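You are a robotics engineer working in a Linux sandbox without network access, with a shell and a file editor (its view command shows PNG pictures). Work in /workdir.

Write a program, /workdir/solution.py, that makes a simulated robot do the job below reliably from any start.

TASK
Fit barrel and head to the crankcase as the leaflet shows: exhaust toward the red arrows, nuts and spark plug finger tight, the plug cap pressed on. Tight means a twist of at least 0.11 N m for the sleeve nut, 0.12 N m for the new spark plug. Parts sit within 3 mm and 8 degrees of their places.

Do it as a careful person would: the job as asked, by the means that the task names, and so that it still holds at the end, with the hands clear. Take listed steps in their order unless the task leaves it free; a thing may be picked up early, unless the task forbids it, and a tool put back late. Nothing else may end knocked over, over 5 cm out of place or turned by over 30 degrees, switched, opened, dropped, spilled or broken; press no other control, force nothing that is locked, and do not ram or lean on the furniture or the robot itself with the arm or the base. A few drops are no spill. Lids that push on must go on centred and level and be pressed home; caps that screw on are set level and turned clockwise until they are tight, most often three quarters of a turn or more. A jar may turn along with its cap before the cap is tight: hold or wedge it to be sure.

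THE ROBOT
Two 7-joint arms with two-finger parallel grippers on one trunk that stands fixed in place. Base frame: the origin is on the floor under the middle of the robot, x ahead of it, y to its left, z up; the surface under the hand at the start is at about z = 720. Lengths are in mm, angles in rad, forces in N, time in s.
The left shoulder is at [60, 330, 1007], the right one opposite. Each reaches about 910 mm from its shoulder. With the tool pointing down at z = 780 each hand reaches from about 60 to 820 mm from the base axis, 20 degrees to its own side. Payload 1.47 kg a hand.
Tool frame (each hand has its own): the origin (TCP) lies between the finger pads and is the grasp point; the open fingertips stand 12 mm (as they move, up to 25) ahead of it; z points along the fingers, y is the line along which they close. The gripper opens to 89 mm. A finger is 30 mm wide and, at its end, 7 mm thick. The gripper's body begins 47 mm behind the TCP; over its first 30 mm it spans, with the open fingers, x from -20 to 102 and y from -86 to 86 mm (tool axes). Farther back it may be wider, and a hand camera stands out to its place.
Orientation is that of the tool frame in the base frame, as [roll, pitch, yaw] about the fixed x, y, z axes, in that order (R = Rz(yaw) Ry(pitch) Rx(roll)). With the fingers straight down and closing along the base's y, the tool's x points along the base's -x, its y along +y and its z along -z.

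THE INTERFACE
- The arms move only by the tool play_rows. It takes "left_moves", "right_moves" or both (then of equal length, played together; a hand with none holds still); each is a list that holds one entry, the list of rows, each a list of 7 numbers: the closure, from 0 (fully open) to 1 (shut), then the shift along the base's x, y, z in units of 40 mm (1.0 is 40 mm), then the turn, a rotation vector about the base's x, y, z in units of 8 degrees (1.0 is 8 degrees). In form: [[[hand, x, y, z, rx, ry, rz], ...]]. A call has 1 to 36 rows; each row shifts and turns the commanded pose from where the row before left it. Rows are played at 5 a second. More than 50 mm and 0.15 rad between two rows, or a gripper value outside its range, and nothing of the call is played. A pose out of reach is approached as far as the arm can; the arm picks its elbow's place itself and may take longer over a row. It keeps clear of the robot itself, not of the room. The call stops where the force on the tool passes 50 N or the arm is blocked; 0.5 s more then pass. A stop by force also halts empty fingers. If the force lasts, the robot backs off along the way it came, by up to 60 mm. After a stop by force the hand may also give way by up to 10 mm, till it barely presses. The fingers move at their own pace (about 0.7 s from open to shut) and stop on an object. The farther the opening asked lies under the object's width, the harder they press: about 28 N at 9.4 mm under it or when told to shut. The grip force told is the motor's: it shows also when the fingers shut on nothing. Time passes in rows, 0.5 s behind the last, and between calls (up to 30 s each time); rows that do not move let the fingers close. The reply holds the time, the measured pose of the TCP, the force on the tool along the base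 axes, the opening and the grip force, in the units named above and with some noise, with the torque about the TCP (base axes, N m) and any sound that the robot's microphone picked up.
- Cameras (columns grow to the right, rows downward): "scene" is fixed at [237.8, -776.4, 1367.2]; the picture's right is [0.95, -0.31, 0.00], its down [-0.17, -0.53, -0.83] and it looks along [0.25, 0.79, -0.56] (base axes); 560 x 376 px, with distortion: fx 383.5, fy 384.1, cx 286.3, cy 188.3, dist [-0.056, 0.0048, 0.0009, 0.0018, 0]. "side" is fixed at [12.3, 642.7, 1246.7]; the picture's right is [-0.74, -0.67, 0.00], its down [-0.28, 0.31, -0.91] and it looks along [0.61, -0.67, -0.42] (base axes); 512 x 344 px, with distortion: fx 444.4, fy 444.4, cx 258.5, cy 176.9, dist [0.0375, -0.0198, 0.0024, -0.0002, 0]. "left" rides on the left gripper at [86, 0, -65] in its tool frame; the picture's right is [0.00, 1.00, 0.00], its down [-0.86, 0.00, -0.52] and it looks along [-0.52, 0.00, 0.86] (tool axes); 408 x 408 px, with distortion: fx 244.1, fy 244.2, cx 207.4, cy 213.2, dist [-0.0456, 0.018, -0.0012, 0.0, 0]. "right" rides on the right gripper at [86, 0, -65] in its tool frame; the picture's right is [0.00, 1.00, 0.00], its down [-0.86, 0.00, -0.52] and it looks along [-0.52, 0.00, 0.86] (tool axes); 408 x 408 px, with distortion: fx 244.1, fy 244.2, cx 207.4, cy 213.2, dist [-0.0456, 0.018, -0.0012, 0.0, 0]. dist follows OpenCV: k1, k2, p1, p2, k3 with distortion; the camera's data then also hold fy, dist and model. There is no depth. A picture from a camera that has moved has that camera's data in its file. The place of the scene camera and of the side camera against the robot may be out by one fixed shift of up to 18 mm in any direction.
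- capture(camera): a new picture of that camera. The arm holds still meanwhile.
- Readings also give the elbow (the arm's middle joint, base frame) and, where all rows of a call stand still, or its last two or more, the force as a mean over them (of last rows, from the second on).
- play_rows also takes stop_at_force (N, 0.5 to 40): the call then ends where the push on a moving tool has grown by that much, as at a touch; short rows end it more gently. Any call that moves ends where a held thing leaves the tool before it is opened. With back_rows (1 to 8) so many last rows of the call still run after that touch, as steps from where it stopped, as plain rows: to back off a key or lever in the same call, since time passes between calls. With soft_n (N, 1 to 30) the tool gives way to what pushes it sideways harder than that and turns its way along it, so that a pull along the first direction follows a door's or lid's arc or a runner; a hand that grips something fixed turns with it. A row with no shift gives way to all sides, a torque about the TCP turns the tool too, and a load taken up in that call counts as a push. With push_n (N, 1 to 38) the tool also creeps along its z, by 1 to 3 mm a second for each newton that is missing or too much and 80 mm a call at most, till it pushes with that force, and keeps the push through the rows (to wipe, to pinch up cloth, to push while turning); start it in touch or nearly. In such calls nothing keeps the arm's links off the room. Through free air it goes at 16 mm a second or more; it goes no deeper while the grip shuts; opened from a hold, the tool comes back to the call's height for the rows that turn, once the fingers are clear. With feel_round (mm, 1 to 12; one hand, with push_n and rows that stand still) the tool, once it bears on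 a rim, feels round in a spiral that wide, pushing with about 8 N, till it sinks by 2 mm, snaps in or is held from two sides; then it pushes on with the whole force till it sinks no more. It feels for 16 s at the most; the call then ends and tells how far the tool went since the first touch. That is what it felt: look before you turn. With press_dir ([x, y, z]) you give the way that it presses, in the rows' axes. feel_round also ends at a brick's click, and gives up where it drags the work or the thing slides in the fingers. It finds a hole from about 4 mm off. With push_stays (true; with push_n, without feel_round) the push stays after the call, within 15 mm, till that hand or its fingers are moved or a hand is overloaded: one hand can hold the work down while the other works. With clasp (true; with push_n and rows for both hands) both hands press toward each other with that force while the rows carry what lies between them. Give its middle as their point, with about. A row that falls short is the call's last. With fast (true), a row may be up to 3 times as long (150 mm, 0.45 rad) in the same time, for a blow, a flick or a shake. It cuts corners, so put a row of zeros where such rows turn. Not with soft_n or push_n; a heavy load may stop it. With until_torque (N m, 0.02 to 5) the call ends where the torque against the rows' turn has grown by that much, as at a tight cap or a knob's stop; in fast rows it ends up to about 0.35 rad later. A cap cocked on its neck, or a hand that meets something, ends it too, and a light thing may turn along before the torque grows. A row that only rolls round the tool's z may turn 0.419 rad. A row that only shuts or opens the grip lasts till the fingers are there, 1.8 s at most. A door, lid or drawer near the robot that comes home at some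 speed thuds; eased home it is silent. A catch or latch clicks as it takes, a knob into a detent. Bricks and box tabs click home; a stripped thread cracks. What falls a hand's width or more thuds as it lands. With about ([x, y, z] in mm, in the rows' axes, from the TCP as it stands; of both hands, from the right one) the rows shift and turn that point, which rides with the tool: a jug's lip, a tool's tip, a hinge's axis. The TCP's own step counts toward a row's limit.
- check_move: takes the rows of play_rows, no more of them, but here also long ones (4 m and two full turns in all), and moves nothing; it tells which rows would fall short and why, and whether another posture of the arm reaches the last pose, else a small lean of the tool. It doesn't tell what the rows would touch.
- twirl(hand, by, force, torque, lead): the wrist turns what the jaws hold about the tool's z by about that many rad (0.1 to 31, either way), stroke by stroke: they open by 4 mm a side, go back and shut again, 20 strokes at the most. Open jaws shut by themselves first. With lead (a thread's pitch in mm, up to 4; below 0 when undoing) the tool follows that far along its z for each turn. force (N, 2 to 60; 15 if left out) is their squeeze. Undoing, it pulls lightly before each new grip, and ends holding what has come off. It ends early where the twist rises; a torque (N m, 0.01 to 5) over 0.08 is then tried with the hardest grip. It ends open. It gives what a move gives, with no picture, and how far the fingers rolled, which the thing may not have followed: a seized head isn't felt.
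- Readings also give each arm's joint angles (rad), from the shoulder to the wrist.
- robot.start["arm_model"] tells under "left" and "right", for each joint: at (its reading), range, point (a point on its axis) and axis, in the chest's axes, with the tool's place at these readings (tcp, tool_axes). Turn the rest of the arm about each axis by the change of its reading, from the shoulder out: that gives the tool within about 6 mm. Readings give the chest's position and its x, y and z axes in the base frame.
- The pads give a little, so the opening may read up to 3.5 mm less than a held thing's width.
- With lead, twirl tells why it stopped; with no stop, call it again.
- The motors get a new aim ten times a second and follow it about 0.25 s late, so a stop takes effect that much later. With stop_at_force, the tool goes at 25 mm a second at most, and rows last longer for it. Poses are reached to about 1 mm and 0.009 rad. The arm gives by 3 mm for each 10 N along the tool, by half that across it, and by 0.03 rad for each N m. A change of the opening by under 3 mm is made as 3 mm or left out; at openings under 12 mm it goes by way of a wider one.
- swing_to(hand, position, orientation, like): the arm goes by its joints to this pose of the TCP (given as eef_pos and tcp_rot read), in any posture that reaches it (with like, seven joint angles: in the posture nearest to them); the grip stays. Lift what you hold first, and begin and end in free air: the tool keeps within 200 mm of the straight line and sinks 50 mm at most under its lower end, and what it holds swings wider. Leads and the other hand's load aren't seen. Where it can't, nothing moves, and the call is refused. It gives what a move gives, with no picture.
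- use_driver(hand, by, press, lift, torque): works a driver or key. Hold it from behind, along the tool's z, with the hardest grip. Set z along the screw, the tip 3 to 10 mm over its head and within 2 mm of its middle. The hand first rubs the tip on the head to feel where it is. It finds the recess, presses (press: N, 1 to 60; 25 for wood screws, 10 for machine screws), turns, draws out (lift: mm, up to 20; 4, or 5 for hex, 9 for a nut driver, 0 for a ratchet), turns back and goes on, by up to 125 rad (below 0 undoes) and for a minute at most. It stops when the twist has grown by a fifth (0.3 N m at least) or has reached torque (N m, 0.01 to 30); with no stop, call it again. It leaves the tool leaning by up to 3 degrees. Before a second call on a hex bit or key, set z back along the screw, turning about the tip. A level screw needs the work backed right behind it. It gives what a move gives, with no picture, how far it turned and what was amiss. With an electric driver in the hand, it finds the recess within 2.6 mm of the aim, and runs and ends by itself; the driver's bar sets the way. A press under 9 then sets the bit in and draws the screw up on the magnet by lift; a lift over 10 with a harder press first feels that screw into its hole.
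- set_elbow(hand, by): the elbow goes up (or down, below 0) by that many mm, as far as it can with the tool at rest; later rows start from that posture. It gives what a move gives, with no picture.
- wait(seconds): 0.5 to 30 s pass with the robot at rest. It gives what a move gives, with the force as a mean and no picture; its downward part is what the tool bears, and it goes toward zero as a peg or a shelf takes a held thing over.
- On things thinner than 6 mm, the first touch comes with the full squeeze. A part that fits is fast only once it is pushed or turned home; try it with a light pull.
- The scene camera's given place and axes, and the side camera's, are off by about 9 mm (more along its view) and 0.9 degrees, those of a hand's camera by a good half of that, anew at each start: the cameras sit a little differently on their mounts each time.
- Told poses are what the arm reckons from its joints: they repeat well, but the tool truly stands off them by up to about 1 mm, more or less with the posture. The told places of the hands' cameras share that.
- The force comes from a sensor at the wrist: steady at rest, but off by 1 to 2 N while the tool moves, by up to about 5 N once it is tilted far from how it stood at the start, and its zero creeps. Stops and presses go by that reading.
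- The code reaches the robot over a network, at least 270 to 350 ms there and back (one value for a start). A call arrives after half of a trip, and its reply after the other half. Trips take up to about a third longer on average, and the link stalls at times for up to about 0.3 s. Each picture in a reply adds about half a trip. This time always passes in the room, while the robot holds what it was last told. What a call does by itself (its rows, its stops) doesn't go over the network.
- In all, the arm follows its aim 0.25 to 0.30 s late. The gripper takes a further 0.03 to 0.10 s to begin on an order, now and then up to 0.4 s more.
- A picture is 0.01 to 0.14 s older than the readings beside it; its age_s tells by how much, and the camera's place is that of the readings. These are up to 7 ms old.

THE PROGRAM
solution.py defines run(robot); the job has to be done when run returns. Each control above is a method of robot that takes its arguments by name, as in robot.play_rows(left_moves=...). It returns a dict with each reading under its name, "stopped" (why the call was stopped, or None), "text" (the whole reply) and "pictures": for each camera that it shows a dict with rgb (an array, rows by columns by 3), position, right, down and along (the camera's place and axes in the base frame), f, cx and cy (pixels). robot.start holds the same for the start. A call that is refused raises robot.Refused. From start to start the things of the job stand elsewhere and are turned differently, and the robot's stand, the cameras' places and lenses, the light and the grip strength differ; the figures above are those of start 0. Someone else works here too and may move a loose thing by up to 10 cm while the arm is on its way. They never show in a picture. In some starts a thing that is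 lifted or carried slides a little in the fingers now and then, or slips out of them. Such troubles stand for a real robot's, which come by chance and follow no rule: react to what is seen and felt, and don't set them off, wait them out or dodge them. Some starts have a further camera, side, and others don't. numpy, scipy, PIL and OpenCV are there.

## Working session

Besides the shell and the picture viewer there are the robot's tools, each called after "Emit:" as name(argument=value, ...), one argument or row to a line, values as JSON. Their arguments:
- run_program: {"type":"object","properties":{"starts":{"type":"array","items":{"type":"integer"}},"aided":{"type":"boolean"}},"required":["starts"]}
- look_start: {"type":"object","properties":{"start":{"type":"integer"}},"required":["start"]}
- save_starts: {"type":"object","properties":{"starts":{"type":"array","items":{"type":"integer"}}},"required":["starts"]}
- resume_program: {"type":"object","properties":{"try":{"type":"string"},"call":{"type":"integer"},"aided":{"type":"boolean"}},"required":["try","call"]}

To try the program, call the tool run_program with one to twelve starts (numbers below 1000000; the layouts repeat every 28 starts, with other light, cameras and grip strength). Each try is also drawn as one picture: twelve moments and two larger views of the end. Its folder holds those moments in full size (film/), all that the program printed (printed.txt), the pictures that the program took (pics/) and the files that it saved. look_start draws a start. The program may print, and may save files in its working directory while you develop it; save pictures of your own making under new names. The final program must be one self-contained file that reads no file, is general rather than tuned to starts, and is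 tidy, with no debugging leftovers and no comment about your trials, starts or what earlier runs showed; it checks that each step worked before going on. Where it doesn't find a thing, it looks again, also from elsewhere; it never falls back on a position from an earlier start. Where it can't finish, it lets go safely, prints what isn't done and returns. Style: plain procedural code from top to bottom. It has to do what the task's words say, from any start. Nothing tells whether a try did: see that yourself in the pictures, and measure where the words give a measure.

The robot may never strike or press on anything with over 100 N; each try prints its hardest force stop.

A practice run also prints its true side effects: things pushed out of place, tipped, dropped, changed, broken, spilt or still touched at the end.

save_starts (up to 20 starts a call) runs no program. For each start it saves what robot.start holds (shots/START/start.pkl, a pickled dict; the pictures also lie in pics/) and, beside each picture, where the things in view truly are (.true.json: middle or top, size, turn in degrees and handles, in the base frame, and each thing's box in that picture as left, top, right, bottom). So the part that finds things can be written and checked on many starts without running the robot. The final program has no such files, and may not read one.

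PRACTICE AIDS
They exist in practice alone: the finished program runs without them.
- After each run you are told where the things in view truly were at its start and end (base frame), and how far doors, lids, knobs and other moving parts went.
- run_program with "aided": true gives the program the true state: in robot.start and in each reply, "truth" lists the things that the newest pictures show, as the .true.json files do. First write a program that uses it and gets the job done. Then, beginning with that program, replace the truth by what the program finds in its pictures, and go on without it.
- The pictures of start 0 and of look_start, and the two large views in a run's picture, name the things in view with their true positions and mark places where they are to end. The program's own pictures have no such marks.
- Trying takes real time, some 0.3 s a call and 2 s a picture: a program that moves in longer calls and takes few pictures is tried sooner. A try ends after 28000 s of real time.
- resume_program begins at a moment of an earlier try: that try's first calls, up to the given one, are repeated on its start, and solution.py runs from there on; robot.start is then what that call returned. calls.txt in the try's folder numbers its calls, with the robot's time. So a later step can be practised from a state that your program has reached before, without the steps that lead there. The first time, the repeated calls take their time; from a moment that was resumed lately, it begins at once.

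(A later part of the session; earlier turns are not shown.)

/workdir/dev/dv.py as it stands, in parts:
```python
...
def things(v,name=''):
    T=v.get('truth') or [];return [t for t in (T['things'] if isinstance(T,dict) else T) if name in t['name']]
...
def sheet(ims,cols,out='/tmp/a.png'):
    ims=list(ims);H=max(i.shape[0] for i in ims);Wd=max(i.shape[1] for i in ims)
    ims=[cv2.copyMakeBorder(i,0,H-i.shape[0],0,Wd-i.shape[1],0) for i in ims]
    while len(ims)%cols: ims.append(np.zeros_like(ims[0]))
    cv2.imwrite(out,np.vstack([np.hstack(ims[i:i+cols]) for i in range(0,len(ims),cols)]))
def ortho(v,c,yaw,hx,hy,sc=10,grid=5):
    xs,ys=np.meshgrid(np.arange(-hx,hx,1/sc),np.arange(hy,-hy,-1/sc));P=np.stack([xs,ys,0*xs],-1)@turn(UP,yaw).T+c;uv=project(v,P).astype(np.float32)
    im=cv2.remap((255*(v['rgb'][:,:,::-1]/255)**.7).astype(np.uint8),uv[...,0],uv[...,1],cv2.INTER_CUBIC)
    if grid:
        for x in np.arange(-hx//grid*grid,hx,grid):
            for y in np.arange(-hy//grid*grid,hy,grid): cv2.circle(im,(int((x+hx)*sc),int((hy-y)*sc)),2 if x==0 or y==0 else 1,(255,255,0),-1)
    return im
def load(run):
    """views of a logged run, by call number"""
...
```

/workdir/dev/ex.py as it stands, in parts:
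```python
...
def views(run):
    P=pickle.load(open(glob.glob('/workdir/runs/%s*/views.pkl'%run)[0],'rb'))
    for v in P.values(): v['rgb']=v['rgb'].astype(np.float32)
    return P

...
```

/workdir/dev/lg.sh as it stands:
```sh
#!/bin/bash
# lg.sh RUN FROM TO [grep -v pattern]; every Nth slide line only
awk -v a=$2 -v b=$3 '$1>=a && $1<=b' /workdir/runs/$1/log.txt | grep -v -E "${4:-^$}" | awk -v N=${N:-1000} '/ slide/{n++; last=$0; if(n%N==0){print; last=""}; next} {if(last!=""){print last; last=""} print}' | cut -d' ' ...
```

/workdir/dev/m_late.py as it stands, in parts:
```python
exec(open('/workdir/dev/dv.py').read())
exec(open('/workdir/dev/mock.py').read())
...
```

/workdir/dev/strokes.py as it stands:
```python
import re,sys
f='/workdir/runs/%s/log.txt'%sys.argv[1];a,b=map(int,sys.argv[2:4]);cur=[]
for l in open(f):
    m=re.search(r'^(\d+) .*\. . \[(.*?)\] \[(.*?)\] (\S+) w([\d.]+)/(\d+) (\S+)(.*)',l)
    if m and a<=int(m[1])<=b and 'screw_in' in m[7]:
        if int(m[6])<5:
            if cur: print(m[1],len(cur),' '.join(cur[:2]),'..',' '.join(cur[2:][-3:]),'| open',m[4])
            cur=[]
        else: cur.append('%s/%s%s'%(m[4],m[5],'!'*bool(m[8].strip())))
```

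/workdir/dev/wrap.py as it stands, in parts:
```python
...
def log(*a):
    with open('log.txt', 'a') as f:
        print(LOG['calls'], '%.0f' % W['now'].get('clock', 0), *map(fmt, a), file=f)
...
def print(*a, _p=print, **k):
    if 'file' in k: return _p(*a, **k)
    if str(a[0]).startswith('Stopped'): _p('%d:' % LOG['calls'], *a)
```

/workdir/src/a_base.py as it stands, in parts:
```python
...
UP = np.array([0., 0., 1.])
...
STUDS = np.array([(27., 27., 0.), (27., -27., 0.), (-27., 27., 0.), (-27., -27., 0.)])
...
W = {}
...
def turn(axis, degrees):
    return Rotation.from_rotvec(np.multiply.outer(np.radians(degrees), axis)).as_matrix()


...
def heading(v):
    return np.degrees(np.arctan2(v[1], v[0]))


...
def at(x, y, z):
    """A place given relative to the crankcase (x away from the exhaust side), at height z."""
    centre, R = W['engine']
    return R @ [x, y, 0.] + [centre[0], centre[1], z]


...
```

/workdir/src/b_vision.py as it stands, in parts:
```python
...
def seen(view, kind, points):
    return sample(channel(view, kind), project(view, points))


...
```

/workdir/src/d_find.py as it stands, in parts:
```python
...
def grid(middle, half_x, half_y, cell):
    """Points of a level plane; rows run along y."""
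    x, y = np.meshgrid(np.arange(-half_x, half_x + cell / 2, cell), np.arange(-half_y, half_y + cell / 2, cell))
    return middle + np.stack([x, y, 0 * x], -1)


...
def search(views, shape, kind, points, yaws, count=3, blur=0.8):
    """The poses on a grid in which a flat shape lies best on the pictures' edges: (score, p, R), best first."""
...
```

```bash
cd /workdir; for r in runs/03[1-5]_start*; do echo $r $(grep -h -E "load washer" $r/log.txt | sed -E 's/.*tilt ([0-9]+) by \[[^]]*\] \[[^]]*\] ([0-9.]+) ([0-9.]+)( TRUE (\[.*\]) (.*))?/\2|\3|\5\6/' | tr '\n' ' '); done | cut -c1-330
```

```text
runs/031_start107 0.90|0.90|[0.3 -0.1 -1.2]0 0.87|0.90|[0.6 1.4 -1.1]0 0.40|0.55|[0.6 2.3 0.3]0 0.47|0.62|[0.7 0.5 -0.5]1 0.60|0.79|[0.8 1.7 -0.3]0 0.60|0.70|[0.2 0.8 -0.5]0 0.97|1.00|[0.7 1.8 -0.1]0 0.37|0.47|[0.3 1.8 -1.1]1
runs/031_start109 0.97|1.00|[-1.2 -1.4 -0.6]0 0.73|0.76|[-0.5 -0.8 -1.1]0 0.97|1.00|[0.9 -0.2 -1.4]0 0.30|0.47|[0.1 1.4 -0.8]0 0.97|1.00|[0.8 0 -1]1 0.94|1.00|[0.5 0.8 -0.6]1 0.97|0.97|[1.1 0 -0.3]0 0.90|0.90|[0.4 0.4 -1.7]0
runs/031_start85 0.93|0.97|[1.1 -0.4 -1.3]0 0.77|0.86|[1.2 1.1 -0.5]0 0.68|0.68|[-0.7 -0.2 -1.2]0 0.52|0.67|[1.2 -0.7 -1]0 0.55|0.69|[-0.1 -0.1 -1.2]0 0.59|0.64|[0.4 -0.7 -0.9]0 0.93|0.96|[1.1 -1.1 -1.2]0 0.93|0.96|[1.7 -0.6 -0.9]1
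runs/031_start87 0.88|0.97|[1.2 -3.1 0.8]0 0.53|0.62|[2.1 -0.7 -0.5]0 0.59|0.66|[1 0.7 -0.5]0 0.62|0.72|[2.4 -1.2 -0.2]0 0.91|0.94|[2.5 -3.1 -0.1]0 0.72|0.80|[2.6 -0.6 -0.4]0 1.00|1.00|[0.7 -3.1 -1.5]0 0.87|0.90|[1.9 0.2 -1.4]0
runs/031_start88 0.71|0.72|[1.2 0 0]0 0.47|0.48|[0 -0.1 -0.7]0 0.63|0.90|[1.3 0.2 -1.2]0 0.50|0.67|[1.9 -0.5 -0.7]0 1.00|1.00|[0.9 -0.3 -0.9]0 0.50|0.53|[1.4 0.2 -0.7]0 1.00|1.00|[1.1 1 -0.9]0 0.73|0.79|[1.2 0.7 -1.4]0
runs/031_start91 0.53|0.83|[0.2 -1.9 -0.6]0 0.33|0.45|[1.7 -0.3 -1.6]0 0.97|0.97|[0.4 -0.8 -1.3]0 0.43|0.47|[1.5 -0.3 -1]0 1.00|1.00|[0.7 -1.5 -0.6]0 0.43|0.60|[0.9 0.1 -1]0 0.94|0.97|[1.1 -1.7 -1]0 0.61|0.67|[0.6 0 -1.3]0
runs/031_start93 1.00|1.00|[1.1 0 -1]0 0.33|0.44|[1.4 -0.9 -1.2]0 0.53|0.53|[0 -1.7 -1.2]0 0.70|0.73|[1.2 -1.1 -0.9]0 0.97|1.00|[1.1 -0.5 -1.5]0 0.57|0.67|[1.6 0.1 -0.5]0 1.00|1.00|[0.6 -2.5 -0.4]0 0.73|0.80|[1 0.7 -0.8]0
runs/031_start94 0.90|0.97|[0.7 1.5 -1.3]0 0.66|0.79|[1.1 0.4 -1.1]1 0.47|0.71|[0.1 2.2 0]0 0.37|0.61|[1.4 0.8 -0.5]0 0.79|0.86|[0.7 2.2 -1.1]0 0.52|0.64|[1.4 0.8 -1.8]0 0.60|0.70|[1 1.2 -0.3]0 0.27|0.42|[0.6 -0.1 -0.7]0
runs/031_start95 0.69|0.72|[0.6 0.3 -0.8]0 0.83|0.93|[1 -0.9 -1.1]0 0.72|0.76|[0.7 0.6 -0.6]0 0.72|0.79|[1.2 -0.7 -1.2]1 0.97|1.00|[1.4 0.2 -0.6]0 0.83|0.93|[1.2 0.8 0]0 0.57|0.77|[0.2 0 -0.5]0 0.80|0.83|[0.8 0.1 -1.7]0
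runs/031_start96 0.57|0.60|[-1 -2.4 0.6]0 0.58|0.70|[1.7 -0.8 -0.1]0 0.93|0.93|[1 1.3 -1.3]0 0.97|1.00|[1 0.7 -1.4]0 0.69|0.76|[0.4 1.2 -0.5]0 0.93|0.96|[1 0.7 -0.6]1 0.57|0.69|[0.9 1 -1.2]0 0.86|0.93|[1.1 1.2 -1.1]0
runs/031_start98
runs/031_start99 0.70|0.77|[1 0 -0.7]0 0.33|0.47|[0.9 0.7 -0.6]1 1.00|1.00|[1.6 -0.4 -0.1]1 0.53|0.53|[1.2 0.7 0.3]1 1.00|1.00|[1 -0.3 0.1]0 0.50|0.57|[1.3 0.5 -0.8]0 0.90|0.87|[1.1 -0.2 -0.8]0 0.77|0.83|[1.3 1.2 0.2]0
runs/032_start98
runs/033_start98
runs/034_start98
runs/035_start116 0.81|0.84|[1 0.1 -0.2]0 0.39|0.52|[1.1 -0.7 -1.7]1 0.70|0.74|[1.7 -0.5 -0.3]0 0.40|0.53|[0.8 0.2 -0.3]0 0.93|0.93|[1.4 0.1 -0.6]0 0.52|0.53|[1.8 0.4 -0.9]0 0.94|0.97|[1.8 0.3 -1.4]0 0.65|0.63|[1.1 0.1 -1]1
runs/035_start121 0.94|1.00|[1.1 -0.9 -1.3]0 0.23|0.35|[0.5 1.3 -1]0 0.50|0.50|[0.8 -1.6 -0.6]0 0.27|0.47|[1.5 1 -0.6]0 0.94|1.00|[1.6 -0.7 -1.7]0 0.13|0.44|[1.1 1.6 -1.1]1 1.00|1.00|[1.2 -1.1 -0.6]0 0.27|0.45|[1.2 1.6 0]0
runs/035_start125 0.50|0.64|[0.8 -2.7 0]0 0.60|0.68|[1.7 -0.4 -0.4]1 1.00|1.00|[1.4 -1.3 -0.8]0 0.57|0.67|[2.7 -1.4 0.2]0 0.47|0.53|[0.3 -2.8 -0.2]0 0.83|0.83|[2.1 -0.1 -0.9]0 0.97|1.00|[2 -0.7 -0.6]0 0.77|0.83|[2 -0.3 -0.3]0
runs/035_start126 0.37|0.55|[1 -0.3 -0.7]0 0.31|0.59|[1 0.3 1.7]3 0.52|0.70|[0.5 -0.3 -0.6]0 0.33|0.58|[0.7 -0.2 -0.1]0 0.30|0.47|[-0.3 1.2 -0.2]0 0.50|0.58|[0.6 0.6 -0.8]0 0.34|0.66|[0.3 -0.2 -3.4]0 0.45|0.46|[0.1 0.9 -2.5]18 0.25|0.37|[-0.4 -0.3 -2.5]13 0.31|0.43|[0.4 0 -2.2]13 0.31|0.38|[-0.4 0.1 -2]1 0.66|0.66|[-0.6 -0.2 -2]
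runs/035_start128 0.43|0.53|[-0.3 0.1 -1.3]0 0.90|1.00|[0.5 -0.2 -1]0 0.40|0.60|[-0.2 0.4 -0.3]0 0.73|0.79|[1.8 0.6 -0.6]0 0.63|0.71|[0.3 0.7 -0.2]0 0.33|0.62|[-0.5 -0.6 -2.9]1 0.57|0.69|[-0.1 -0.7 -3.5]5 0.47|0.82|[-0.5 2.1 -4.2]6 0.47|0.53|[0.4 -1.2 -1.1]0 0.73|0.86|[1.5 0.7 -0.5]0
runs/035_start129 0.40|0.53|[-1.4 1 -0.4]0 0.73|0.73|[1.8 0.6 -0.8]0 0.87|0.90|[0.9 -2.6 -0.6]0 0.57|0.60|[1.9 1 -1.2]0 0.97|1.00|[0.5 -1.1 -0.8]0 0.20|0.43|[1.2 0.5 -1.2]1 0.97|1.00|[0.8 -1.1 -1.2]0 0.47|0.60|[1.1 0.9 0.1]2
runs/035_start131 0.40|0.45|[1 0.9 -1.1]0 0.34|0.43|[1.2 0.1 -0.4]1 0.57|0.63|[1.5 0.6 -1.1]0 0.70|0.80|[0.8 0.9 -0.3]0 0.37|0.72|[1 -1.5 -3.2]0 0.28|0.50|[-0.7 0.1 -2.2]5 0.34|0.52|[-0.4 0.4 -2.7]2 0.66|0.79|[-0.3 0.4 -2.2]3 0.40|0.57|[0.9 1.8 -0.6]0 0.73|0.79|[1 0.7 0]0
runs/035_start132 0.86|0.86|[-0.7 -0.5 -0.8]0 0.61|0.61|[1.5 -0.4 -0.3]0 0.97|1.00|[1.2 1.1 -0.4]0 0.93|0.97|[0.6 0.4 0.2]0 0.40|0.61|[0.7 0.7 -0.7]0 0.45|0.66|[1 0.5 -0.9]2 0.90|0.97|[0.9 0.4 -1.3]0 0.43|0.53|[1.1 -0.1 -1.7]0
runs/035_start133 0.23|0.50|[1.2 1.8 -0.6]0 0.40|0.47|[0.7 0.1 -0.6]0 0.40|0.60|[-0.3 -1 -0.8]0 0.33|0.50|[-0.3 0.1 -0.2]0 0.73|0.70|[0.2 0.2 0.5]0 0.63|0.52|[0.1 0 -0.6]0 0.62|0.79|[0.3 0 -0.1]0 0.17|0.62|[-1.2 -1.2 -3.7]1 0.41|0.50|[-0.8 -1.6 -4]16 0.45|0.59|[-0.4 -1 -3.8]16 0.38|0.55|[-0.6 -1.3 -2.7]18 0.24|0.43|[-1.1 -1.7 -3
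runs/035_start134 0.93|0.97|[1.4 -1.3 -0.4]0 0.93|0.97|[1.3 0.9 -0.5]0 0.93|1.00|[1.3 -0.3 -1.2]0 0.93|0.97|[1.1 1.2 -0.5]0 0.90|1.00|[1.4 -0.5 -0.4]0 0.53|0.64|[1.6 1 -0.5]0 0.97|1.00|[1.3 -0.3 -1.5]0 0.60|0.70|[1.2 1.4 -1.3]0
runs/035_start136 0.97|0.97|[1.6 1.3 -0.8]0 0.73|0.80|[1.3 0.7 0.2]1 0.97|1.00|[1 -1.3 -1.5]0 0.80|0.83|[-0.2 1.4 -0.8]0 0.97|1.00|[1.3 -0.9 -1]0 0.53|0.57|[1.8 0.3 -0.4]0 0.47|0.53|[0.2 -1.7 -0.3]0 0.63|0.70|[1.2 0.8 -0.8]0
runs/035_start139 0.93|0.93|[0.9 0.7 -0.4]0 0.97|0.97|[1.2 0.9 -0.3]1 0.94|0.97|[0.9 -1.2 -1.3]0 0.71|0.74|[1.2 0.2 -0.8]0 0.91|0.97|[0.7 -0.6 -1.3]0 0.94|0.97|[0.8 1.2 -1.1]0 1.00|1.00|[1.5 0.6 -0.7]0 1.00|1.00|[1.6 0.8 -0.4]0
```

```bash
cd /workdir; grep -n -E "TROUBLE|DONE|HEARD" runs/035_start133/log.txt | cut -d: -f2- | cut -c1-120 | head -50; ls runs/035_start133 | head -20
```

```text
36 56 DONE survey cpu 9
78 121 DONE base gasket cpu 10
130 207 DONE barrel cpu 12
165 258 DONE head gasket cpu 13
207 323 DONE head cpu 15
239 370 DONE washer cpu 16
281 426 DONE washer cpu 17
322 484 DONE washer cpu 18
387 591 TROUBLE the washer did not go on feel_on<put_on
433 672 TROUBLE the washer did not go on feel_on<put_on
496 782 TROUBLE the washer did not go on feel_on<put_on
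548 876 TROUBLE the washer did not go on feel_on<put_on
605 1014 TROUBLE the washer did not go on feel_on<put_on
663 1155 TROUBLE the washer did not go on feel_on<put_on
720 1284 TROUBLE the washer did not go on feel_on<put_on
757 1382 HEARD thud
760 1386 TROUBLE the right hand did not get where it was sent (stopped in row 1 (right hand): the held thing left the to
798 1456 TROUBLE the washer does not show in its place run
832 1521 DONE washer cpu 52
961 1805 DONE nut cpu 55
1207 2308 DONE nut cpu 63
1293 2501 DONE nut cpu 66
1481 2912 DONE nut cpu 82
1564 3090 DONE plug cpu 85
1590 3138 TROUBLE swing_to was refused: it found no way there; nothing moved travel<look_at<examine_rod
1591 3140 TROUBLE swing_to was refused: it found no way there; nothing moved travel<look_at<examine_rod
1591 3140 TROUBLE swing_to was refused: it found no way there; nothing moved travel<look_at<examine_rod
1647 3233 HEARD snap
1658 3249 DONE cap cpu 92
calls.txt
cp
film
film.png
log.txt
pics
printed.txt
solution.py
views.pkl
```

```bash
cd /workdir; grep -E "TROUBLE|DONE|HEARD" runs/035_start129/log.txt | cut -c1-120 | tail -22; python dev/strokes.py 035_start129 900 1030 | cut -c1-150
```

```text
1118 2257 TROUBLE the plug is not where it was examine_rod
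1132 2279 TROUBLE no pose from which to look at [ 802. -419.  742.] look_at<examine_rod
1132 2279 TROUBLE no pose from which to look at [ 802. -419.  742.] look_at<examine_rod
1132 2279 TROUBLE no pose from which to look at [ 802. -419.  742.] look_at<examine_rod
1132 2279 TROUBLE no pose from which to look at [ 802. -419.  742.] look_at<examine_rod
1132 2279 TROUBLE the plug is not where it was examine_rod
1149 2304 TROUBLE no pose from which to look at [ 799. -422.  742.] look_at<examine_rod
1149 2304 TROUBLE no pose from which to look at [ 799. -422.  742.] look_at<examine_rod
1149 2304 TROUBLE no pose from which to look at [ 799. -422.  742.] look_at<examine_rod
1149 2304 TROUBLE no pose from which to look at [ 799. -422.  742.] look_at<examine_rod
1149 2304 TROUBLE the plug is not where it was examine_rod
1157 2321 TROUBLE the right hand did not get where it was sent (None) travel<look_at<survey<recover
1158 2322 TROUBLE the right hand did not get where it was sent (None) travel<park<look_at<survey
1172 2344 TROUBLE no pose from which to look at [ 802. -419.  742.] look_at<examine_rod
1172 2344 TROUBLE no pose from which to look at [ 802. -419.  742.] look_at<examine_rod
1172 2344 TROUBLE no pose from which to look at [ 802. -419.  742.] look_at<examine_rod
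1172 2344 TROUBLE no pose from which to look at [ 802. -419.  742.] look_at<examine_rod
1172 2344 TROUBLE the plug is not where it was examine_rod
1201 2403 TROUBLE the left arm did not get where it was sent (None) travel<look_at<survey<recover
1208 2412 TROUBLE no plug was found run
1230 2455 TROUBLE the plug is not where it was examine_rod
1230 2455 TROUBLE the plug could not be fitted run
904 4 0.00/14.1 0.02/14.1 .. 0.01/14.1 0.00/14.1 | open 0.00
906 1 -0.02/14.1 ..  | open 0.00
908 1 -0.02/14.1 ..  | open 0.00
910 1 -0.01/14.1 ..  | open 0.00
912 1 -0.02/14.1 ..  | open 0.00
917 4 0.01/14.1! -0.01/14.1 .. 0.00/14.1 -0.02/14.1 | open 0.00
919 1 -0.01/14.1 ..  | open -0.01
921 1 -0.01/14.1 ..  | open 0.00
926 4 0.12/14.5! 0.18/14.7 .. 0.18/15.1 0.23/15.1 | open 0.00
987 4 0.02/20.8! 0.01/20.8 .. 0.02/20.8 -0.02/20.8 | open 0.00
989 1 0.02/20.8 ..  | open 0.01
991 1 -0.01/20.8 ..  | open 0.01
996 4 0.00/20.8! 0.00/20.8 .. 0.02/20.8 -0.01/20.8 | open 0.00
998 1 -0.03/20.8 ..  | open 0.00
1000 1 0.36/21.6 ..  | open -0.01
1002 1 0.34/21.6 ..  | open 0.00
1004 1 0.15/21.6 ..  | open -0.01
1006 1 0.20/21.6 ..  | open 0.00
1008 1 0.26/21.6 ..  | open 0.00
1010 1 0.30/21.6 ..  | open 0.00
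1012 1 0.34/21.6 ..  | open 0.00
1014 1 0.18/21.6 ..  | open -0.01
1016 1 0.32/21.6 ..  | open -0.01
1018 1 0.21/21.6 ..  | open 0.00
1020 1 0.28/21.6 ..  | open -0.01
1022 1 0.23/21.6 ..  | open 0.00
1024 1 0.27/21.6 ..  | open 0.00
1026 1 0.35/21.6 ..  | open 0.00
1028 1 0.19/21.6 ..  | open 0.00
1030 1 0.18/21.6 ..  | open 0.00
```

```bash
cd /workdir; W=150 dev/lg.sh 035_start129 996 1006; echo; grep -E "TROUBLE|DONE|HEARD" runs/035_start129/log.txt | cut -c1-120 | head -24;  python dev/strokes.py 035_start129 540 700 | cut -c1-110 | tail -32
```

```text
996 r [642.6 -25.2 974.6] [-0.1 -0.9 -0.1] 0.00 w31.3/0 arc<screw_in 
997 r [642.4 -25.1 973.5] [-0.4 -1.2 2.4] -0.03 w20.8/28 arc<screw_in 
998 r [642.9 -25.4 973.3] [0 -0.8 0] 0.00 w31.3/0 arc<screw_in 
999 r [642.3 -24.1 972.2] [0.1 -0.5 0.1] 0.36 w21.6/28 arc<screw_in 
1000 r [642.9 -25.2 974.6] [-0.3 -0.6 0.2] -0.01 w31.5/0 arc<screw_in 
1001 r [642.8 -26.1 973.7] [-0.9 -3 0.4] 0.34 w21.6/28 arc<screw_in 
1002 r [642.7 -24.8 973.9] [0.3 -0.9 0] 0.00 w30.9/0 arc<screw_in 
1003 r [642.6 -24.5 973.3] [-1.4 -1.5 0.4] 0.15 w21.6/28 arc<screw_in 
1004 r [642.8 -26 973.6] [0 -0.9 0.1] -0.01 w30.9/0 arc<screw_in 
1005 r [642.8 -25.7 973.3] [-0.7 -1.7 0.2] 0.20 w21.6/28 arc<screw_in 
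1006 r [642.9 -25.4 974.8] [-0.1 -0.9 0.1] 0.00 w30.9/0 arc<screw_in 

41 61 DONE survey cpu 9
84 128 DONE base gasket cpu 10
138 221 DONE barrel cpu 12
176 278 DONE head gasket cpu 14
210 331 DONE head cpu 15
243 380 DONE washer cpu 16
281 432 DONE washer cpu 17
315 486 DONE washer cpu 18
350 536 DONE washer cpu 19
384 606 TROUBLE the nut is not where it was examine_rod
514 947 DONE nut cpu 30
622 1226 TROUBLE the nut did not get tight screw_in
693 1349 DONE nut cpu 41
804 1578 DONE nut cpu 43
825 1619 HEARD thud
825 1619 TROUBLE the right arm did not get where it was sent (stopped (right hand): the held thing left the tool; the co
933 1846 DONE nut cpu 51
1030 2108 TROUBLE the plug did not get tight screw_in
1054 2150 TROUBLE the plug is not where it was examine_rod
1089 2209 TROUBLE no plug was found run
1103 2231 TROUBLE no pose from which to look at [ 799. -421.  742.] look_at<examine_rod
1103 2231 TROUBLE no pose from which to look at [ 799. -421.  742.] look_at<examine_rod
1103 2231 TROUBLE no pose from which to look at [ 799. -421.  742.] look_at<examine_rod
1103 2231 TROUBLE no pose from which to look at [ 799. -421.  742.] look_at<examine_rod
576 3 0.01/14.1! 0.00/14.1 .. 0.00/14.1 | open 0.01
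578 1 0.01/14.1 ..  | open 0.01
583 4 -0.02/14.1! 0.00/14.1 .. 0.00/14.1 0.01/14.1 | open 0.00
585 1 -0.02/14.1 ..  | open -0.01
587 1 -0.02/14.1 ..  | open 0.00
592 4 -0.01/14.1! 0.00/14.1 .. 0.00/14.1 0.01/14.1 | open 0.00
594 1 0.01/14.1 ..  | open 0.00
596 1 -0.02/14.1 ..  | open -0.01
598 1 0.12/14.5 ..  | open -0.01
600 1 0.10/14.5 ..  | open 0.00
602 1 0.17/14.5 ..  | open 0.00
604 1 0.23/14.5 ..  | open -0.01
606 1 0.10/14.5 ..  | open -0.01
608 1 0.09/14.5 ..  | open 0.00
610 1 0.06/14.5 ..  | open -0.01
612 1 0.16/14.1 ..  | open -0.01
614 1 0.18/14.1 ..  | open -0.01
616 1 0.13/14.1 ..  | open 0.00
618 1 0.02/14.1 ..  | open 0.00
620 1 0.08/14.1 ..  | open 0.00
622 1 0.10/14.1 ..  | open 0.00
686 15 0.03/16.0! 0.12/16.0 .. 0.17/14.5! 0.17/14.7 0.21/15.1 | open 0.02
```

```bash
cd /workdir; W=150 dev/lg.sh 035_start133 745 835 'travel|swing|park|settle|look_at<survey' | cut -c1-150
```

```text
748 r [465.6 0 957.6] [0.3 0.3 2.7] 0.02 w16.5/22 slide<feel_on 
749 r [463.5 -0.1 957.4] [0.9 0 3.6] 0.00 w16.5/22 feel_on<put_on  row 2 : it sank and bears again, or is held from two sides
750 r [464 0 966.9] [0.7 0.9 0.5] 0.01 w16.5/22 feel_on<put_on 
751 look r feel_on<put_on 
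751 fit light 1 [493.2 24.3 902.8] by [0.6 -0.4 0] [0 0 0] 0.17 engine_offset
756 r [466.7 0.3 957.7] [-0.1 0 4.9] 0.03 w16.5/22 slide<feel_on 
757 r [468 -9.4 954.3] [0.6 0.2 3.9] 0.03 w7.2/22 feel_on<put_on 
757 HEARD thud
758 r [468.2 -8.7 958.3] [0.9 -1.3 -12.4] 0.00 w7.2/22 feel_on<put_on 
759 look r feel_on<put_on 
759 fit light 1 [493.1 25.8 902.8] by [0.5 1.1 0] [0 0 0] 0.47 engine_offset
761 r [468.3 3.9 967] [0.7 0.9 0.9] 0.01 w0.0/16 get_clear<recover 
765 r [446 268.5 960.2] [0.3 -0.1 0.5] 0.04 w88.7/0 jaws<look_at 
793 look l look_at<shows_in_place 
795 look l look_at<shows_in_place 
798 look l look_at<shows_in_place 
798 TROUBLE the washer does not show in its place run
799 l [471.5 18.6 973.3] [0.3 0.2 0.1] -0.01 w88.7/0 get_clear<recover 
829 look l look_at<shows_in_place 
832 look l look_at<shows_in_place 
832 DONE washer cpu 52
835 look r look_at<examine_rod 
```

```bash
cd /workdir; sed -n 995,1003p runs/035_start129/calls.txt | cut -c1-400; head -3 runs/035_start129/calls.txt | cut -c1-200; awk '$1>=975 && $1<=1003' runs/035_start129/log.txt | cut -c1-170
```

```text
995 1967.2 s play_rows
996 1971.2 s play_rows
997 1975.2 s play_rows
998 1979.2 s play_rows
999 1983.2 s play_rows
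1000 1987.2 s play_rows
1001 1991.2 s play_rows
1002 1995.2 s play_rows
1003 1999.2 s play_rows
1 0.2 s capture
2 0.6 s capture
3 1.1 s capture
975 1916 . r [629.9 -12.2 1058.3] [0.4 -1.3 -0.3] 0.07 w19.5/0 travel<screw_in 
976 1918 . r [590.3 -37.9 1111.1] [0.2 -1.3 0.8] 0.03 w19.5/0 travel<screw_in 
977 1920 . r [642.6 -25.1 1035] [0 -0.8 0.4] 0.00 w19.5/0 travel<screw_in 
978 1921 . r [642.2 -25.6 1005.8] [0.1 -0.9 0.3] 0.00 w19.5/0 travel<screw_in 
979 1923 . r [642.3 -25.7 1005.3] [-0.1 -0.7 0.2] 0.00 w31.5/0 jaws<screw_in 
980 1924 . r [642.9 -25.3 997.7] [0.2 -0.7 0.4] 0.00 w31.5/0 settle<screw_in 
981 1925 . r [642.8 -25.1 997.5] [0 -0.6 0.3] 0.00 w31.5/0 slide<screw_in 
982 1928 . r [643.1 -24.9 973.6] [0 -0.8 0.5] 0.01 w31.5/0 slide<screw_in 
983 1930 . r [643.1 -25.2 973.6] [0.8 0.4 0.3] 0.02 w20.8/27 arc<screw_in  row 4 : TORQUE
984 1932 . r [643 -25.2 973.6] [0.1 -0.8 0.5] 0.01 w20.8/28 arc<screw_in 
985 1934 . r [643 -25.2 973.6] [0 -0.9 0.4] 0.02 w20.8/28 arc<screw_in 
986 1938 . r [642.9 -24.8 973.1] [-1.3 1.2 0.4] -0.02 w20.8/28 arc<screw_in 
987 1942 . r [643.2 -25.8 974.4] [0.2 -0.7 0.3] 0.00 w30.9/0 arc<screw_in 
988 1946 . r [642.5 -24.4 973.5] [3.5 1.4 2.5] 0.02 w20.8/28 arc<screw_in 
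989 1950 . r [642.4 -25.8 973.6] [0 -0.7 0.5] 0.01 w30.9/0 arc<screw_in 
990 1954 . r [642.6 -24.9 972.5] [-0.3 -0.7 0.3] -0.01 w20.8/28 arc<screw_in 
991 1958 . r [642.6 -24.7 974.2] [-0.1 -0.9 0.4] 0.01 w30.9/0 arc<screw_in 
992 1960 . r [642.6 -24.9 973.9] [0.1 -1 0.8] 0.00 w20.8/28 arc<screw_in  row 6 : TORQUE
993 1962 . r [642.6 -24.9 973.9] [-0.2 -1.1 0.3] 0.00 w20.8/27 arc<screw_in 
994 1964 . r [642.6 -24.9 973.9] [0.2 -1 0.2] 0.02 w20.8/27 arc<screw_in 
995 1967 . r [642.7 -25.1 973.4] [-0.1 -1.3 0] -0.01 w20.8/28 arc<screw_in 
996 1971 . r [642.6 -25.2 974.6] [-0.1 -0.9 -0.1] 0.00 w31.3/0 arc<screw_in 
997 1975 . r [642.4 -25.1 973.5] [-0.4 -1.2 2.4] -0.03 w20.8/28 arc<screw_in 
998 1979 . r [642.9 -25.4 973.3] [0 -0.8 0] 0.00 w31.3/0 arc<screw_in 
999 1983 . r [642.3 -24.1 972.2] [0.1 -0.5 0.1] 0.36 w21.6/28 arc<screw_in 
1000 1987 . r [642.9 -25.2 974.6] [-0.3 -0.6 0.2] -0.01 w31.5/0 arc<screw_in 
1001 1991 . r [642.8 -26.1 973.7] [-0.9 -3 0.4] 0.34 w21.6/28 arc<screw_in 
1002 1995 . r [642.7 -24.8 973.9] [0.3 -0.9 0] 0.00 w30.9/0 arc<screw_in 
1003 1999 . r [642.6 -24.5 973.3] [-1.4 -1.5 0.4] 0.15 w21.6/28 arc<screw_in 
```

```bash
cd /workdir; cat > dev/ends.py <<'E'
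import re,sys,glob
for f in sorted(sum([glob.glob('/workdir/runs/%s*/log.txt'%a) for a in sys.argv[1:]],[])):
    cur=[];out=[]
    for l in open(f):
        m=re.search(r'^(\d+) .*\. . \[(.*?)\] \[(.*?)\] (\S+) w([\d.]+)/(\d+) (\S+)(.*)',l)
        if m and 'screw_in' in m[7] and ('arc' in m[7] or m[7].startswith('jaws')):
            if int(m[6])>=5: cur.append('%s/%s%s'%(m[4].replace('0.','.'),m[5],'!'*bool(m[8].strip())));g=m[6]
            else: last=cur;op=m[4];cur=[]
        if 'DONE nut' in l or 'DONE plug' in l: out.append(' '.join(last[-4:])+' >'+op.replace('0.','.'))
    if out: print(f.split('/')[-2][9:],g+'N',' | '.join(out))
E
python dev/ends.py 035
```

```text
116 6N .26/14.4 >.02 | -.01/15.6! .21/16.0 >.02 | -.05/14.8 -.06/14.4 -.03/14.0! .24/14.4 >.00 | .05/14.0! .20/14.4 >-.01
121 23N -.11/14.0! .18/14.0 .18/14.0 .24/14.4 >.04 | .22/14.0 .18/14.4 .19/14.8 .19/15.2 >.03 | .17/14.4! .22/14.4 .18/14.8 .19/15.2 >.03 | -.07/14.4 .13/14.4! .14/14.8 .23/14.8 >.01 | -.19/20.8! .21/20.8 >.01
125 28N -.13/14.0! .12/14.0 .22/14.4 >.00 | .14/14.0 .19/14.4 .20/14.4 .23/14.4 >.01 | .06/16.0 .18/16.0 >.00 | -.20/14.0! .14/14.0 .23/14.4 >.00 | .19/23.9 .24/23.9 >.00
129 28N .09/14.1! .17/14.5 .21/14.7 .20/15.1 >.02 | -.10/14.7 .17/14.5! .17/14.7 .21/15.1 >.02 | -.07/15.1 -.09/14.7 .16/14.5! .21/14.7 >-.01 | .12/14.5! .18/14.7 .18/15.1 .23/15.1 >.00
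131 21N .08/14.4! .15/14.8 .17/14.8 .11/15.1 >-.02 | .08/14.4! .14/14.8 .13/14.8 .17/15.1 >.00 | .14/14.4! .18/14.4 .19/14.8 .14/15.1 >.03 | .13/14.4 .16/14.4 .13/14.8 .13/15.1 >-.01 | -.20/20.9! .21/20.9 >-.01
132 28N .17/14.4 .18/14.8 .17/14.8 .19/15.2 >-.01 | -.06/14.0! .20/14.0 >.00 | .14/14.4! .16/14.8 .15/15.2 >.00 | .07/14.4! .16/14.4 .15/14.8 .18/15.2 >-.01 | .25/23.2 .33/23.6 >.00
133 22N -.02/14.8 -.03/14.5 .13/14.5! .24/14.8 >.02 | -.07/14.8 -.09/14.5 .11/14.5! .19/14.8 >-.01 | .14/13.9! .17/14.5 .18/14.8 .16/15.1 >.04 | -.05/14.8 -.07/14.5 .09/14.5! .20/14.8 >-.01 | .10/22.9! .35/22.9 >.05
134 28N -.01/13.9! .14/14.3 .17/14.3 >-.02 | -.10/14.9 -.14/14.3 .05/13.9! .19/14.3 >-.02 | .12/14.3! .10/14.9 .13/14.9 .12/15.2 >-.03 | -.11/14.3 .10/14.3! .14/14.9 .21/14.9 >-.01 | -.19/20.8! .20/20.8 >.00
136 26N .10/14.4! .18/14.8 .14/14.8 .19/15.2 >.01 | .09/14.4! .19/14.4 .19/14.8 .20/15.2 >.02 | .15/14.8! .20/14.8 .23/15.2 >.01 | .12/14.4! .22/14.8 >.01 | .02/22.4 -.02/22.0 -.04/20.8! .33/20.8 >.02
139 28N -.03/15.3 -.06/14.7 .11/14.4! .21/14.7 >.00 | -.07/14.7 .10/14.4! .15/14.7 .22/14.7 >-.01 | -.06/15.3 -.10/14.7 .10/14.4! .20/14.7 >-.02 | .09/14.1 .21/14.4 >-.02 | -.13/21.6 -.05/21.3 -.01/20.7! .49/21.3 >-.01
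```

```bash
cd /workdir; cat > /tmp/w.py <<'E'
exec(open('/workdir/dev/dv.py').read())
import sys
def rim(view, home):
    out = turn(UP, heading(home - at(0, 0, 0)) + np.arange(-75, 76, 7.5))[:, :, 0]
    spokes, rims = np.arange(7, 12.6, 0.25)[:, None, None] * out, []
    for middle in grid(home, 2.4, 2.4, 0.4).reshape(-1, 3):
        shade = np.log(seen(view, 'grey', middle + spokes) + 8)
        fall = np.median(shade[:-4] - shade[4:], axis=1)
        rims.append(fall[3:5].max() - np.median(fall))
    return max(rims)
ims=[]
for r in sorted(glob.glob('/workdir/runs/03[15]_start*')):
    r=os.path.basename(r)
    try: V=load(r)
    except Exception as e: continue
    o=[]
    for c,v in V.items():
        if 'shows_in_place' in v['where'] and v['wanted'][0]=='washer':
            W['engine']=v['engine'];home=at(*STUDS[4-v['wanted'].count('washer')])*[1,1,0]+918.1*UP
            s=rim(v,home);o.append('%d:%.2f'%(c,s))
            if r=='035_start133':
                im=ortho(v,home,heading(W['engine'][1][:,0]),18,18,8,0);cv2.putText(im,'%d %.2f'%(c,s),(4,16),0,0.5,(0,255,255),1);ims.append(im)
    print(r,*o)
sheet(ims,4)
E
python /tmp/w.py
```

```text
031_start107 237:0.17 272:0.19 311:0.13 344:0.20
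031_start109 243:0.19 283:0.14 317:0.24 350:0.13
031_start85 276:0.25 306:0.30 343:0.27 375:0.28
031_start87 238:0.25 278:0.12 312:0.37 345:0.35
031_start88 245:0.17 281:0.25 311:0.19 342:0.15
031_start91 328:0.13 365:0.13 398:0.20 432:0.15
031_start93 245:0.21 282:0.28 316:0.26 351:0.19
031_start94 256:0.24 296:0.26 332:0.18 368:0.17
031_start95 300:0.22 335:0.20 369:0.18 403:0.22
031_start96 235:0.21 266:0.34 305:0.47 338:0.34
031_start98
031_start99 250:0.16 286:0.21 320:0.20 354:0.16
035_start116 237:0.20 271:0.30 304:0.29 340:0.27
035_start121 270:0.15 313:0.17 345:0.33 375:0.11 377:0.15
035_start125 280:0.26 314:0.30 345:0.37 385:0.25
035_start126 233:0.26 268:0.23 302:0.22
035_start128 240:0.29 275:0.30 400:0.03 402:0.03 404:0.06 452:0.32
035_start129 243:0.14 281:0.14 315:0.16 350:0.18
035_start131 241:0.24 277:0.27 369:0.23 409:0.29
035_start132 266:0.30 299:0.35 333:0.27 367:0.36
035_start133 239:0.20 281:0.24 322:0.35 793:0.11 795:0.04 798:0.06 829:0.10 832:0.13
035_start134 279:0.33 311:0.33 346:0.38 381:0.34
035_start136 248:0.17 284:0.18 325:0.22 358:0.20
035_start139 258:0.29 290:0.37 321:0.12 359:0.42
```

View /tmp/a.png

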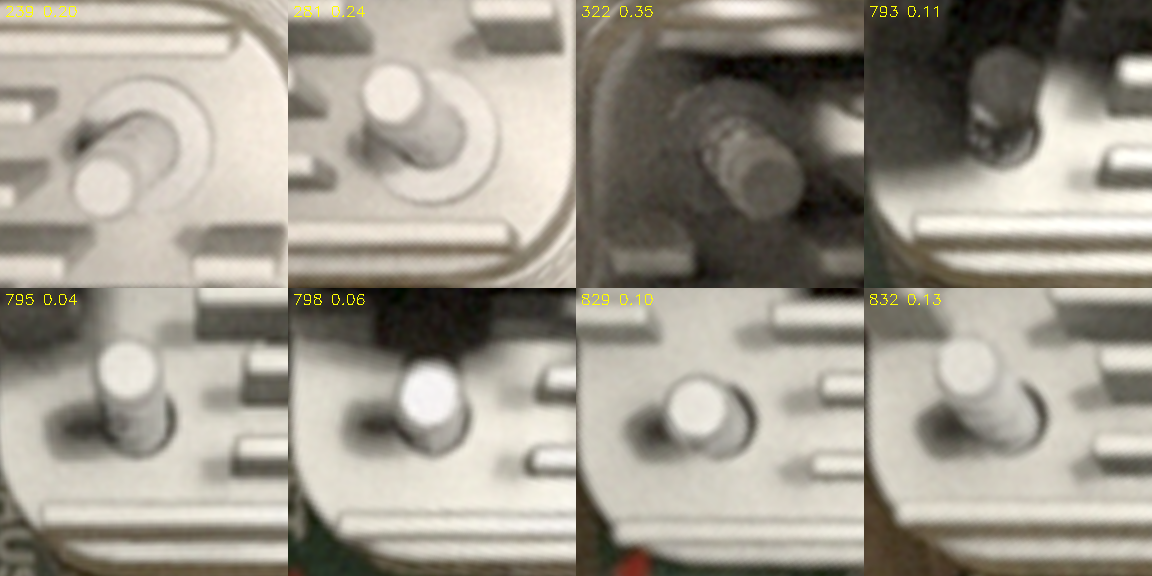

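```bash
cd /workdir; cat > /tmp/w.py <<'E'
exec(open('/workdir/dev/dv.py').read())
D=pickle.load(open('/workdir/runs/035_start116/views.pkl','rb'))
last=None
for v in D['views']:
    t=things(v,'crankcase')
    if t:
        c=np.array(t[0]['centre'])
        if last is None or np.abs(c-last).max()>0.9: print(v['call'],v['where'],c,t[0].get('tilt'),t[0].get('turn'),v['wanted'][0]);last=c
print([t['name'] for t in things(D['views'][-1])])
E
python /tmp/w.py; grep -E "TROUBLE|DONE|HEARD" runs/035_start116/log.txt | cut -c1-120 | head -24
```

```text
9 look_at<calibrate<find_engine<look_round [693.  25. 835.] 0 None base gasket
748 look_at<shows_in_place [694.  25. 835.] 0 None nut
1128 look_at<survey<recover<recover [ 901. -585.  759.] 0 None plug
1133 look_at<survey<recover<recover [694.  25. 835.] 0 None plug
1142 look_at<examine_rod [694.  20. 840.] 2 None plug
1148 look_at<examine_rod [ 901. -585.  759.] 0 None plug
1154 look_at<survey<recover<recover [694.  20. 840.] 2 None plug
1162 look_at<survey<recover<recover [694.  21. 840.] 2 None plug
1186 look_at<survey<recover<recover [694.  20. 840.] 2 None plug
1192 look_at<survey<recover<recover [693.  21. 840.] 3 None plug
1287 look_at<survey<recover<recover [ 901. -585.  759.] 0 None plug
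1289 look_at<survey<recover<recover [693.  21. 840.] 3 None plug
1335 look_at<survey<recover<recover [ 901. -585.  759.] 0 None plug
1357 look_at<survey<recover<recover [693.  21. 840.] 3 None plug
1361 look_at<survey<recover<recover [694.  20. 840.] 3 None plug
1374 look_at<survey<recover<recover [ 901. -585.  759.] 0 None plug
['base gasket', 'cylinder barrel', 'head gasket', 'finned head', 'sleeve nut', 'sleeve nut', 'sleeve nut', 'sleeve nut', 'new spark plug', 'plug cap', 'brake drum', 'clutch cover', 'crankcase half', 'hammer', 'gear shaft']
44 68 DONE survey cpu 9
80 128 DONE base gasket cpu 10
118 203 DONE barrel cpu 12
155 258 DONE head gasket cpu 13
196 320 DONE head cpu 15
237 382 DONE washer cpu 16
271 434 DONE washer cpu 17
304 481 DONE washer cpu 18
340 531 DONE washer cpu 19
396 632 TROUBLE the nut is not where it was take
583 1111 DONE nut cpu 31
605 1146 TROUBLE swing_to was refused: it found no way there; nothing moved travel<put_on
748 1530 DONE nut cpu 34
864 1791 DONE nut cpu 36
914 1883 TROUBLE swing_to was refused: it found no way there; nothing moved travel<put_on
1011 2163 DONE nut cpu 45
1033 2199 TROUBLE swing_to was refused: it found no way there; nothing moved travel<put_on
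1103 2402 TROUBLE the plug is not in the fingers screw_in
1142 2472 TROUBLE no pose from which to look at [ 845. -394.  742.] look_at<examine_rod
1148 2479 TROUBLE the plug is not where it was examine_rod
1157 2496 TROUBLE the left arm did not get where it was sent (None) travel<look_at<survey<recover
1182 2543 TROUBLE no pose from which to look at [ 850. -376.  742.] look_at<examine_rod
1182 2543 TROUBLE no pose from which to look at [ 850. -376.  742.] look_at<examine_rod
1182 2543 TROUBLE no pose from which to look at [ 850. -376.  742.] look_at<examine_rod
```

```bash
cd /workdir; W=150 dev/lg.sh 035_start116 1062 1142 'xxxx' | cut -c1-140
```

```text
1063 l [690.2 21.7 976.8] [-0.2 -0.5 -0.2] 0.04 w31.6/0 slide<screw_in 
1064 l [693.4 30.2 976.3] [4.1 -0.2 -0.4] 0.03 w24.2/29 arc<screw_in 
1065 l [693.6 30.2 976.3] [2.2 1.7 -0.7] 0.03 w24.2/28 arc<screw_in 
1066 l [693.8 30.2 976.3] [3.7 0.5 -0.4] 0.05 w24.2/28 arc<screw_in 
1067 l [693.9 30.2 976.4] [5.4 -0.5 -0.6] 0.03 w24.2/28 arc<screw_in 
1068 l [694.1 30.2 976.4] [5.3 -0.1 -0.8] 0.03 w24.2/28 arc<screw_in 
1069 l [694.3 30.2 976.4] [5.8 -0.3 -0.4] 0.03 w24.2/28 arc<screw_in 
1070 l [694.7 30 976.2] [2.8 1.3 -0.4] 0.02 w24.2/28 arc<screw_in 
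1071 l [688.4 25.6 978.7] [-0.2 -0.4 -0.4] 0.03 w30.8/0 arc<screw_in 
1072 l [688.6 26.2 978.6] [0.3 -0.6 1.8] 0.08 w20.7/28 arc<screw_in 
1073 l [688.7 26.5 978.6] [0.1 -0.5 2.2] 0.07 w20.7/27 arc<screw_in 
1074 l [688.8 26.7 978.5] [0.5 -0.7 2.2] 0.07 w20.7/28 arc<screw_in 
1075 l [692.9 30.6 978] [2 0.1 2] 0.04 w20.7/28 arc<screw_in 
1076 l [689.8 21.8 976.6] [-0.3 -0.6 -0.8] 0.04 w31.2/0 arc<screw_in 
1077 l [693.3 30 976] [0 0.1 -0.7] -0.01 w20.7/28 arc<screw_in 
1078 l [690.4 21.9 978.2] [-0.2 -0.8 -0.5] 0.04 w31.2/0 arc<screw_in 
1079 l [693.1 29.7 977.6] [0 -0.3 -0.4] 0.00 w20.7/27 arc<screw_in 
1080 l [690.3 22.3 977.6] [-0.5 -0.4 -0.5] 0.01 w31.2/0 arc<screw_in 
1081 l [690.4 21.9 977.7] [-1.3 -0.6 0.1] 0.01 w20.7/28 arc<screw_in  row 4 : TORQUE
1082 l [690.3 22.1 977.7] [-0.4 -0.7 -0.2] 0.05 w20.7/28 arc<screw_in 
1083 l [690.1 22.4 977.7] [-0.1 -0.2 -0.4] 0.03 w20.7/28 arc<screw_in 
1084 l [693.1 29.6 976.9] [0.3 0 -0.5] -0.02 w20.7/28 arc<screw_in 
1085 l [690.9 22.1 977.5] [-0.4 -0.8 -0.3] 0.02 w31.2/0 arc<screw_in 
1086 l [693.1 29.3 977] [3.4 -2.6 -0.5] 0.05 w20.7/28 arc<screw_in 
1087 l [690.6 22.6 978.1] [-0.7 -0.4 -0.5] 0.01 w31.2/0 arc<screw_in 
1088 l [690.6 22.3 978.2] [0.1 -1.4 -0.4] 0.01 w20.7/28 arc<screw_in  row 3 : TORQUE
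1089 l [690.5 22.5 978.2] [-0.6 -0.5 -0.4] 0.02 w20.7/27 arc<screw_in 
1090 l [690.4 22.7 978.2] [-0.1 -0.6 -0.7] 0.03 w20.7/28 arc<screw_in 
1091 l [693.3 29.3 977.8] [-0.3 -0.4 -0.3] -0.01 w20.7/28 arc<screw_in 
1092 l [690.8 22.3 977.9] [-0.6 -0.6 -0.2] 0.02 w31.2/0 arc<screw_in 
1093 l [693.3 29.3 977.3] [-0.8 -1.4 -0.4] -0.02 w20.7/28 arc<screw_in 
1094 l [690.7 22.6 977.3] [-0.4 -0.5 -0.3] 0.03 w31.2/0 arc<screw_in 
1095 l [693.4 29.1 976.9] [-0.3 -1.9 -0.2] -0.02 w20.7/28 arc<screw_in 
1096 l [690.6 22.6 977.7] [-0.5 -0.4 -0.3] 0.02 w31.2/0 arc<screw_in 
1097 l [693.4 29 977.2] [-1.3 -1.9 -0.3] 0.01 w20.7/28 arc<screw_in 
1098 l [691.1 22.7 977.7] [-0.4 -0.5 -0.4] 0.03 w31.2/0 arc<screw_in 
1099 l [693.2 28.8 977] [3.7 -2.1 -0.4] 0.01 w20.7/28 arc<screw_in 
1100 l [690.8 22.6 977.8] [-0.4 -0.4 -0.3] 0.02 w31.2/0 arc<screw_in 
1101 l [693.2 28.6 977.4] [-0.9 -1.7 -0.2] -0.03 w20.7/28 arc<screw_in 
1102 l [691.8 22.7 977.4] [-0.5 -0.7 -0.2] 0.03 w31.2/0 arc<screw_in 
1103 l [687.7 28.1 985.5] [-0.8 0.2 2] 0.02 w10.9/6 arc<screw_in  row 12 : TORQUE
1103 TROUBLE the plug is not in the fingers screw_in
1104 l [687.6 28 985.5] [0 0.5 2.5] 0.06 w10.9/17 get_clear<recover 
1105 l [687.7 27.9 983.5] [0 -0.1 0.7] 0.04 w19.9/0 jaws<get_clear 
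1106 l [688.6 28.9 1055.7] [-0.1 -0.4 -0.2] 0.05 w19.9/0 travel<look_at 
1107 l [605.7 280.4 993.8] [0 -0.5 -0.6] 0.01 w19.9/0 travel<look_at 
1108 l [605.2 282.1 993.6] [0 -0.4 -0.5] 0.02 w88.9/0 jaws<look_at 
1109 look l look_at<survey<recover 
1110 l [784.9 119.5 953.5] [0.2 -0.3 -0.1] 0.03 w88.9/0 travel<look_at 
1111 look l look_at<survey<recover 
1112 l [784.5 119.2 962.1] [0.1 -0.9 -0.3] 0.07 w88.9/0 travel<look_at 
1113 l [746.7 70.7 1081.6] [-0.1 -0.3 -0.4] 0.04 w88.9/0 travel<look_at 
1114 l [773.6 -49.6 977.4] [-0.5 -0.8 -0.2] 0.06 w88.9/0 travel<look_at 
1115 l [774.9 -47.6 953.8] [-0.1 -0.7 0.1] 0.08 w88.9/0 travel<look_at 
1116 look l look_at<survey<recover 
1117 l [774.9 -47.2 978] [-0.1 -0.7 -0.3] 0.08 w88.9/0 travel<look_at 
1118 l [576.5 -222.9 959.5] [-0.8 -0.9 -0.6] 0.07 w88.9/0 travel<look_at 
1119 look l look_at<survey<recover 
1120 l [544.5 -22.1 974.7] [-0.1 -0.8 -0.5] 0.02 w88.9/0 travel<look_at 
1121 look l look_at<survey<recover 
1122 l [530.2 277.6 994] [-0.3 -0.9 -0.3] 0.01 w88.9/0 travel<look_at 
1123 look l look_at<survey<recover 
1124 l [518.4 136.5 974.5] [-0.8 -0.2 -0.3] 0.03 w88.9/0 travel<look_at 
1125 look l look_at<survey<recover 
1126 l [249.6 561.2 1096.9] [-0.1 -0.6 -0.4] 0.00 w88.9/0 travel<park 
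1127 r [756.2 -334.7 975] [0.1 -0.5 0] -0.01 w88.9/0 travel<look_at 
1128 look r look_at<survey<recover 
1129 r [545.5 -365 992.8] [-0.1 -0.6 -0.4] -0.02 w88.9/0 travel<look_at 
1130 look r look_at<survey<recover 
1131 r [250.9 -561.4 1096.7] [0 -0.7 0.1] -0.02 w88.9/0 travel<park 
1132 l [722.9 354.7 974.4] [-0.1 -0.5 -0.3] 0.02 w88.9/0 travel<look_at 
1133 look l look_at<survey<recover 
1134 l [619.4 -50.1 1075.6] [0.1 -0.6 -0.1] 0.06 w88.9/0 travel<look_at 
1135 l [660.5 -87.2 969.3] [0.1 -0.4 0] 0.04 w88.9/0 travel<look_at 
1136 l [660.5 -86.8 953.4] [0 -0.5 0.1] 0.04 w88.9/0 travel<look_at 
1137 look l look_at<survey<recover 
1138 l [660.5 -86.9 969.7] [0.1 -0.6 -0.3] 0.05 w88.9/0 travel<park 
1139 l [601.9 385.1 1066.6] [-0.4 0 -0.1] 0.02 w88.9/0 travel<park 
1140 l [249.3 561.5 1097.5] [0 -0.4 -0.7] 0.02 w88.9/0 travel<park 
1141 r [663.7 -345.6 795.5] [1.3 0.5 0.1] -0.11 w88.9/0 travel<look_at 
1142 look r look_at<examine_rod 
1142 TROUBLE no pose from which to look at [ 845. -394.  742.] look_at<examine_rod
```

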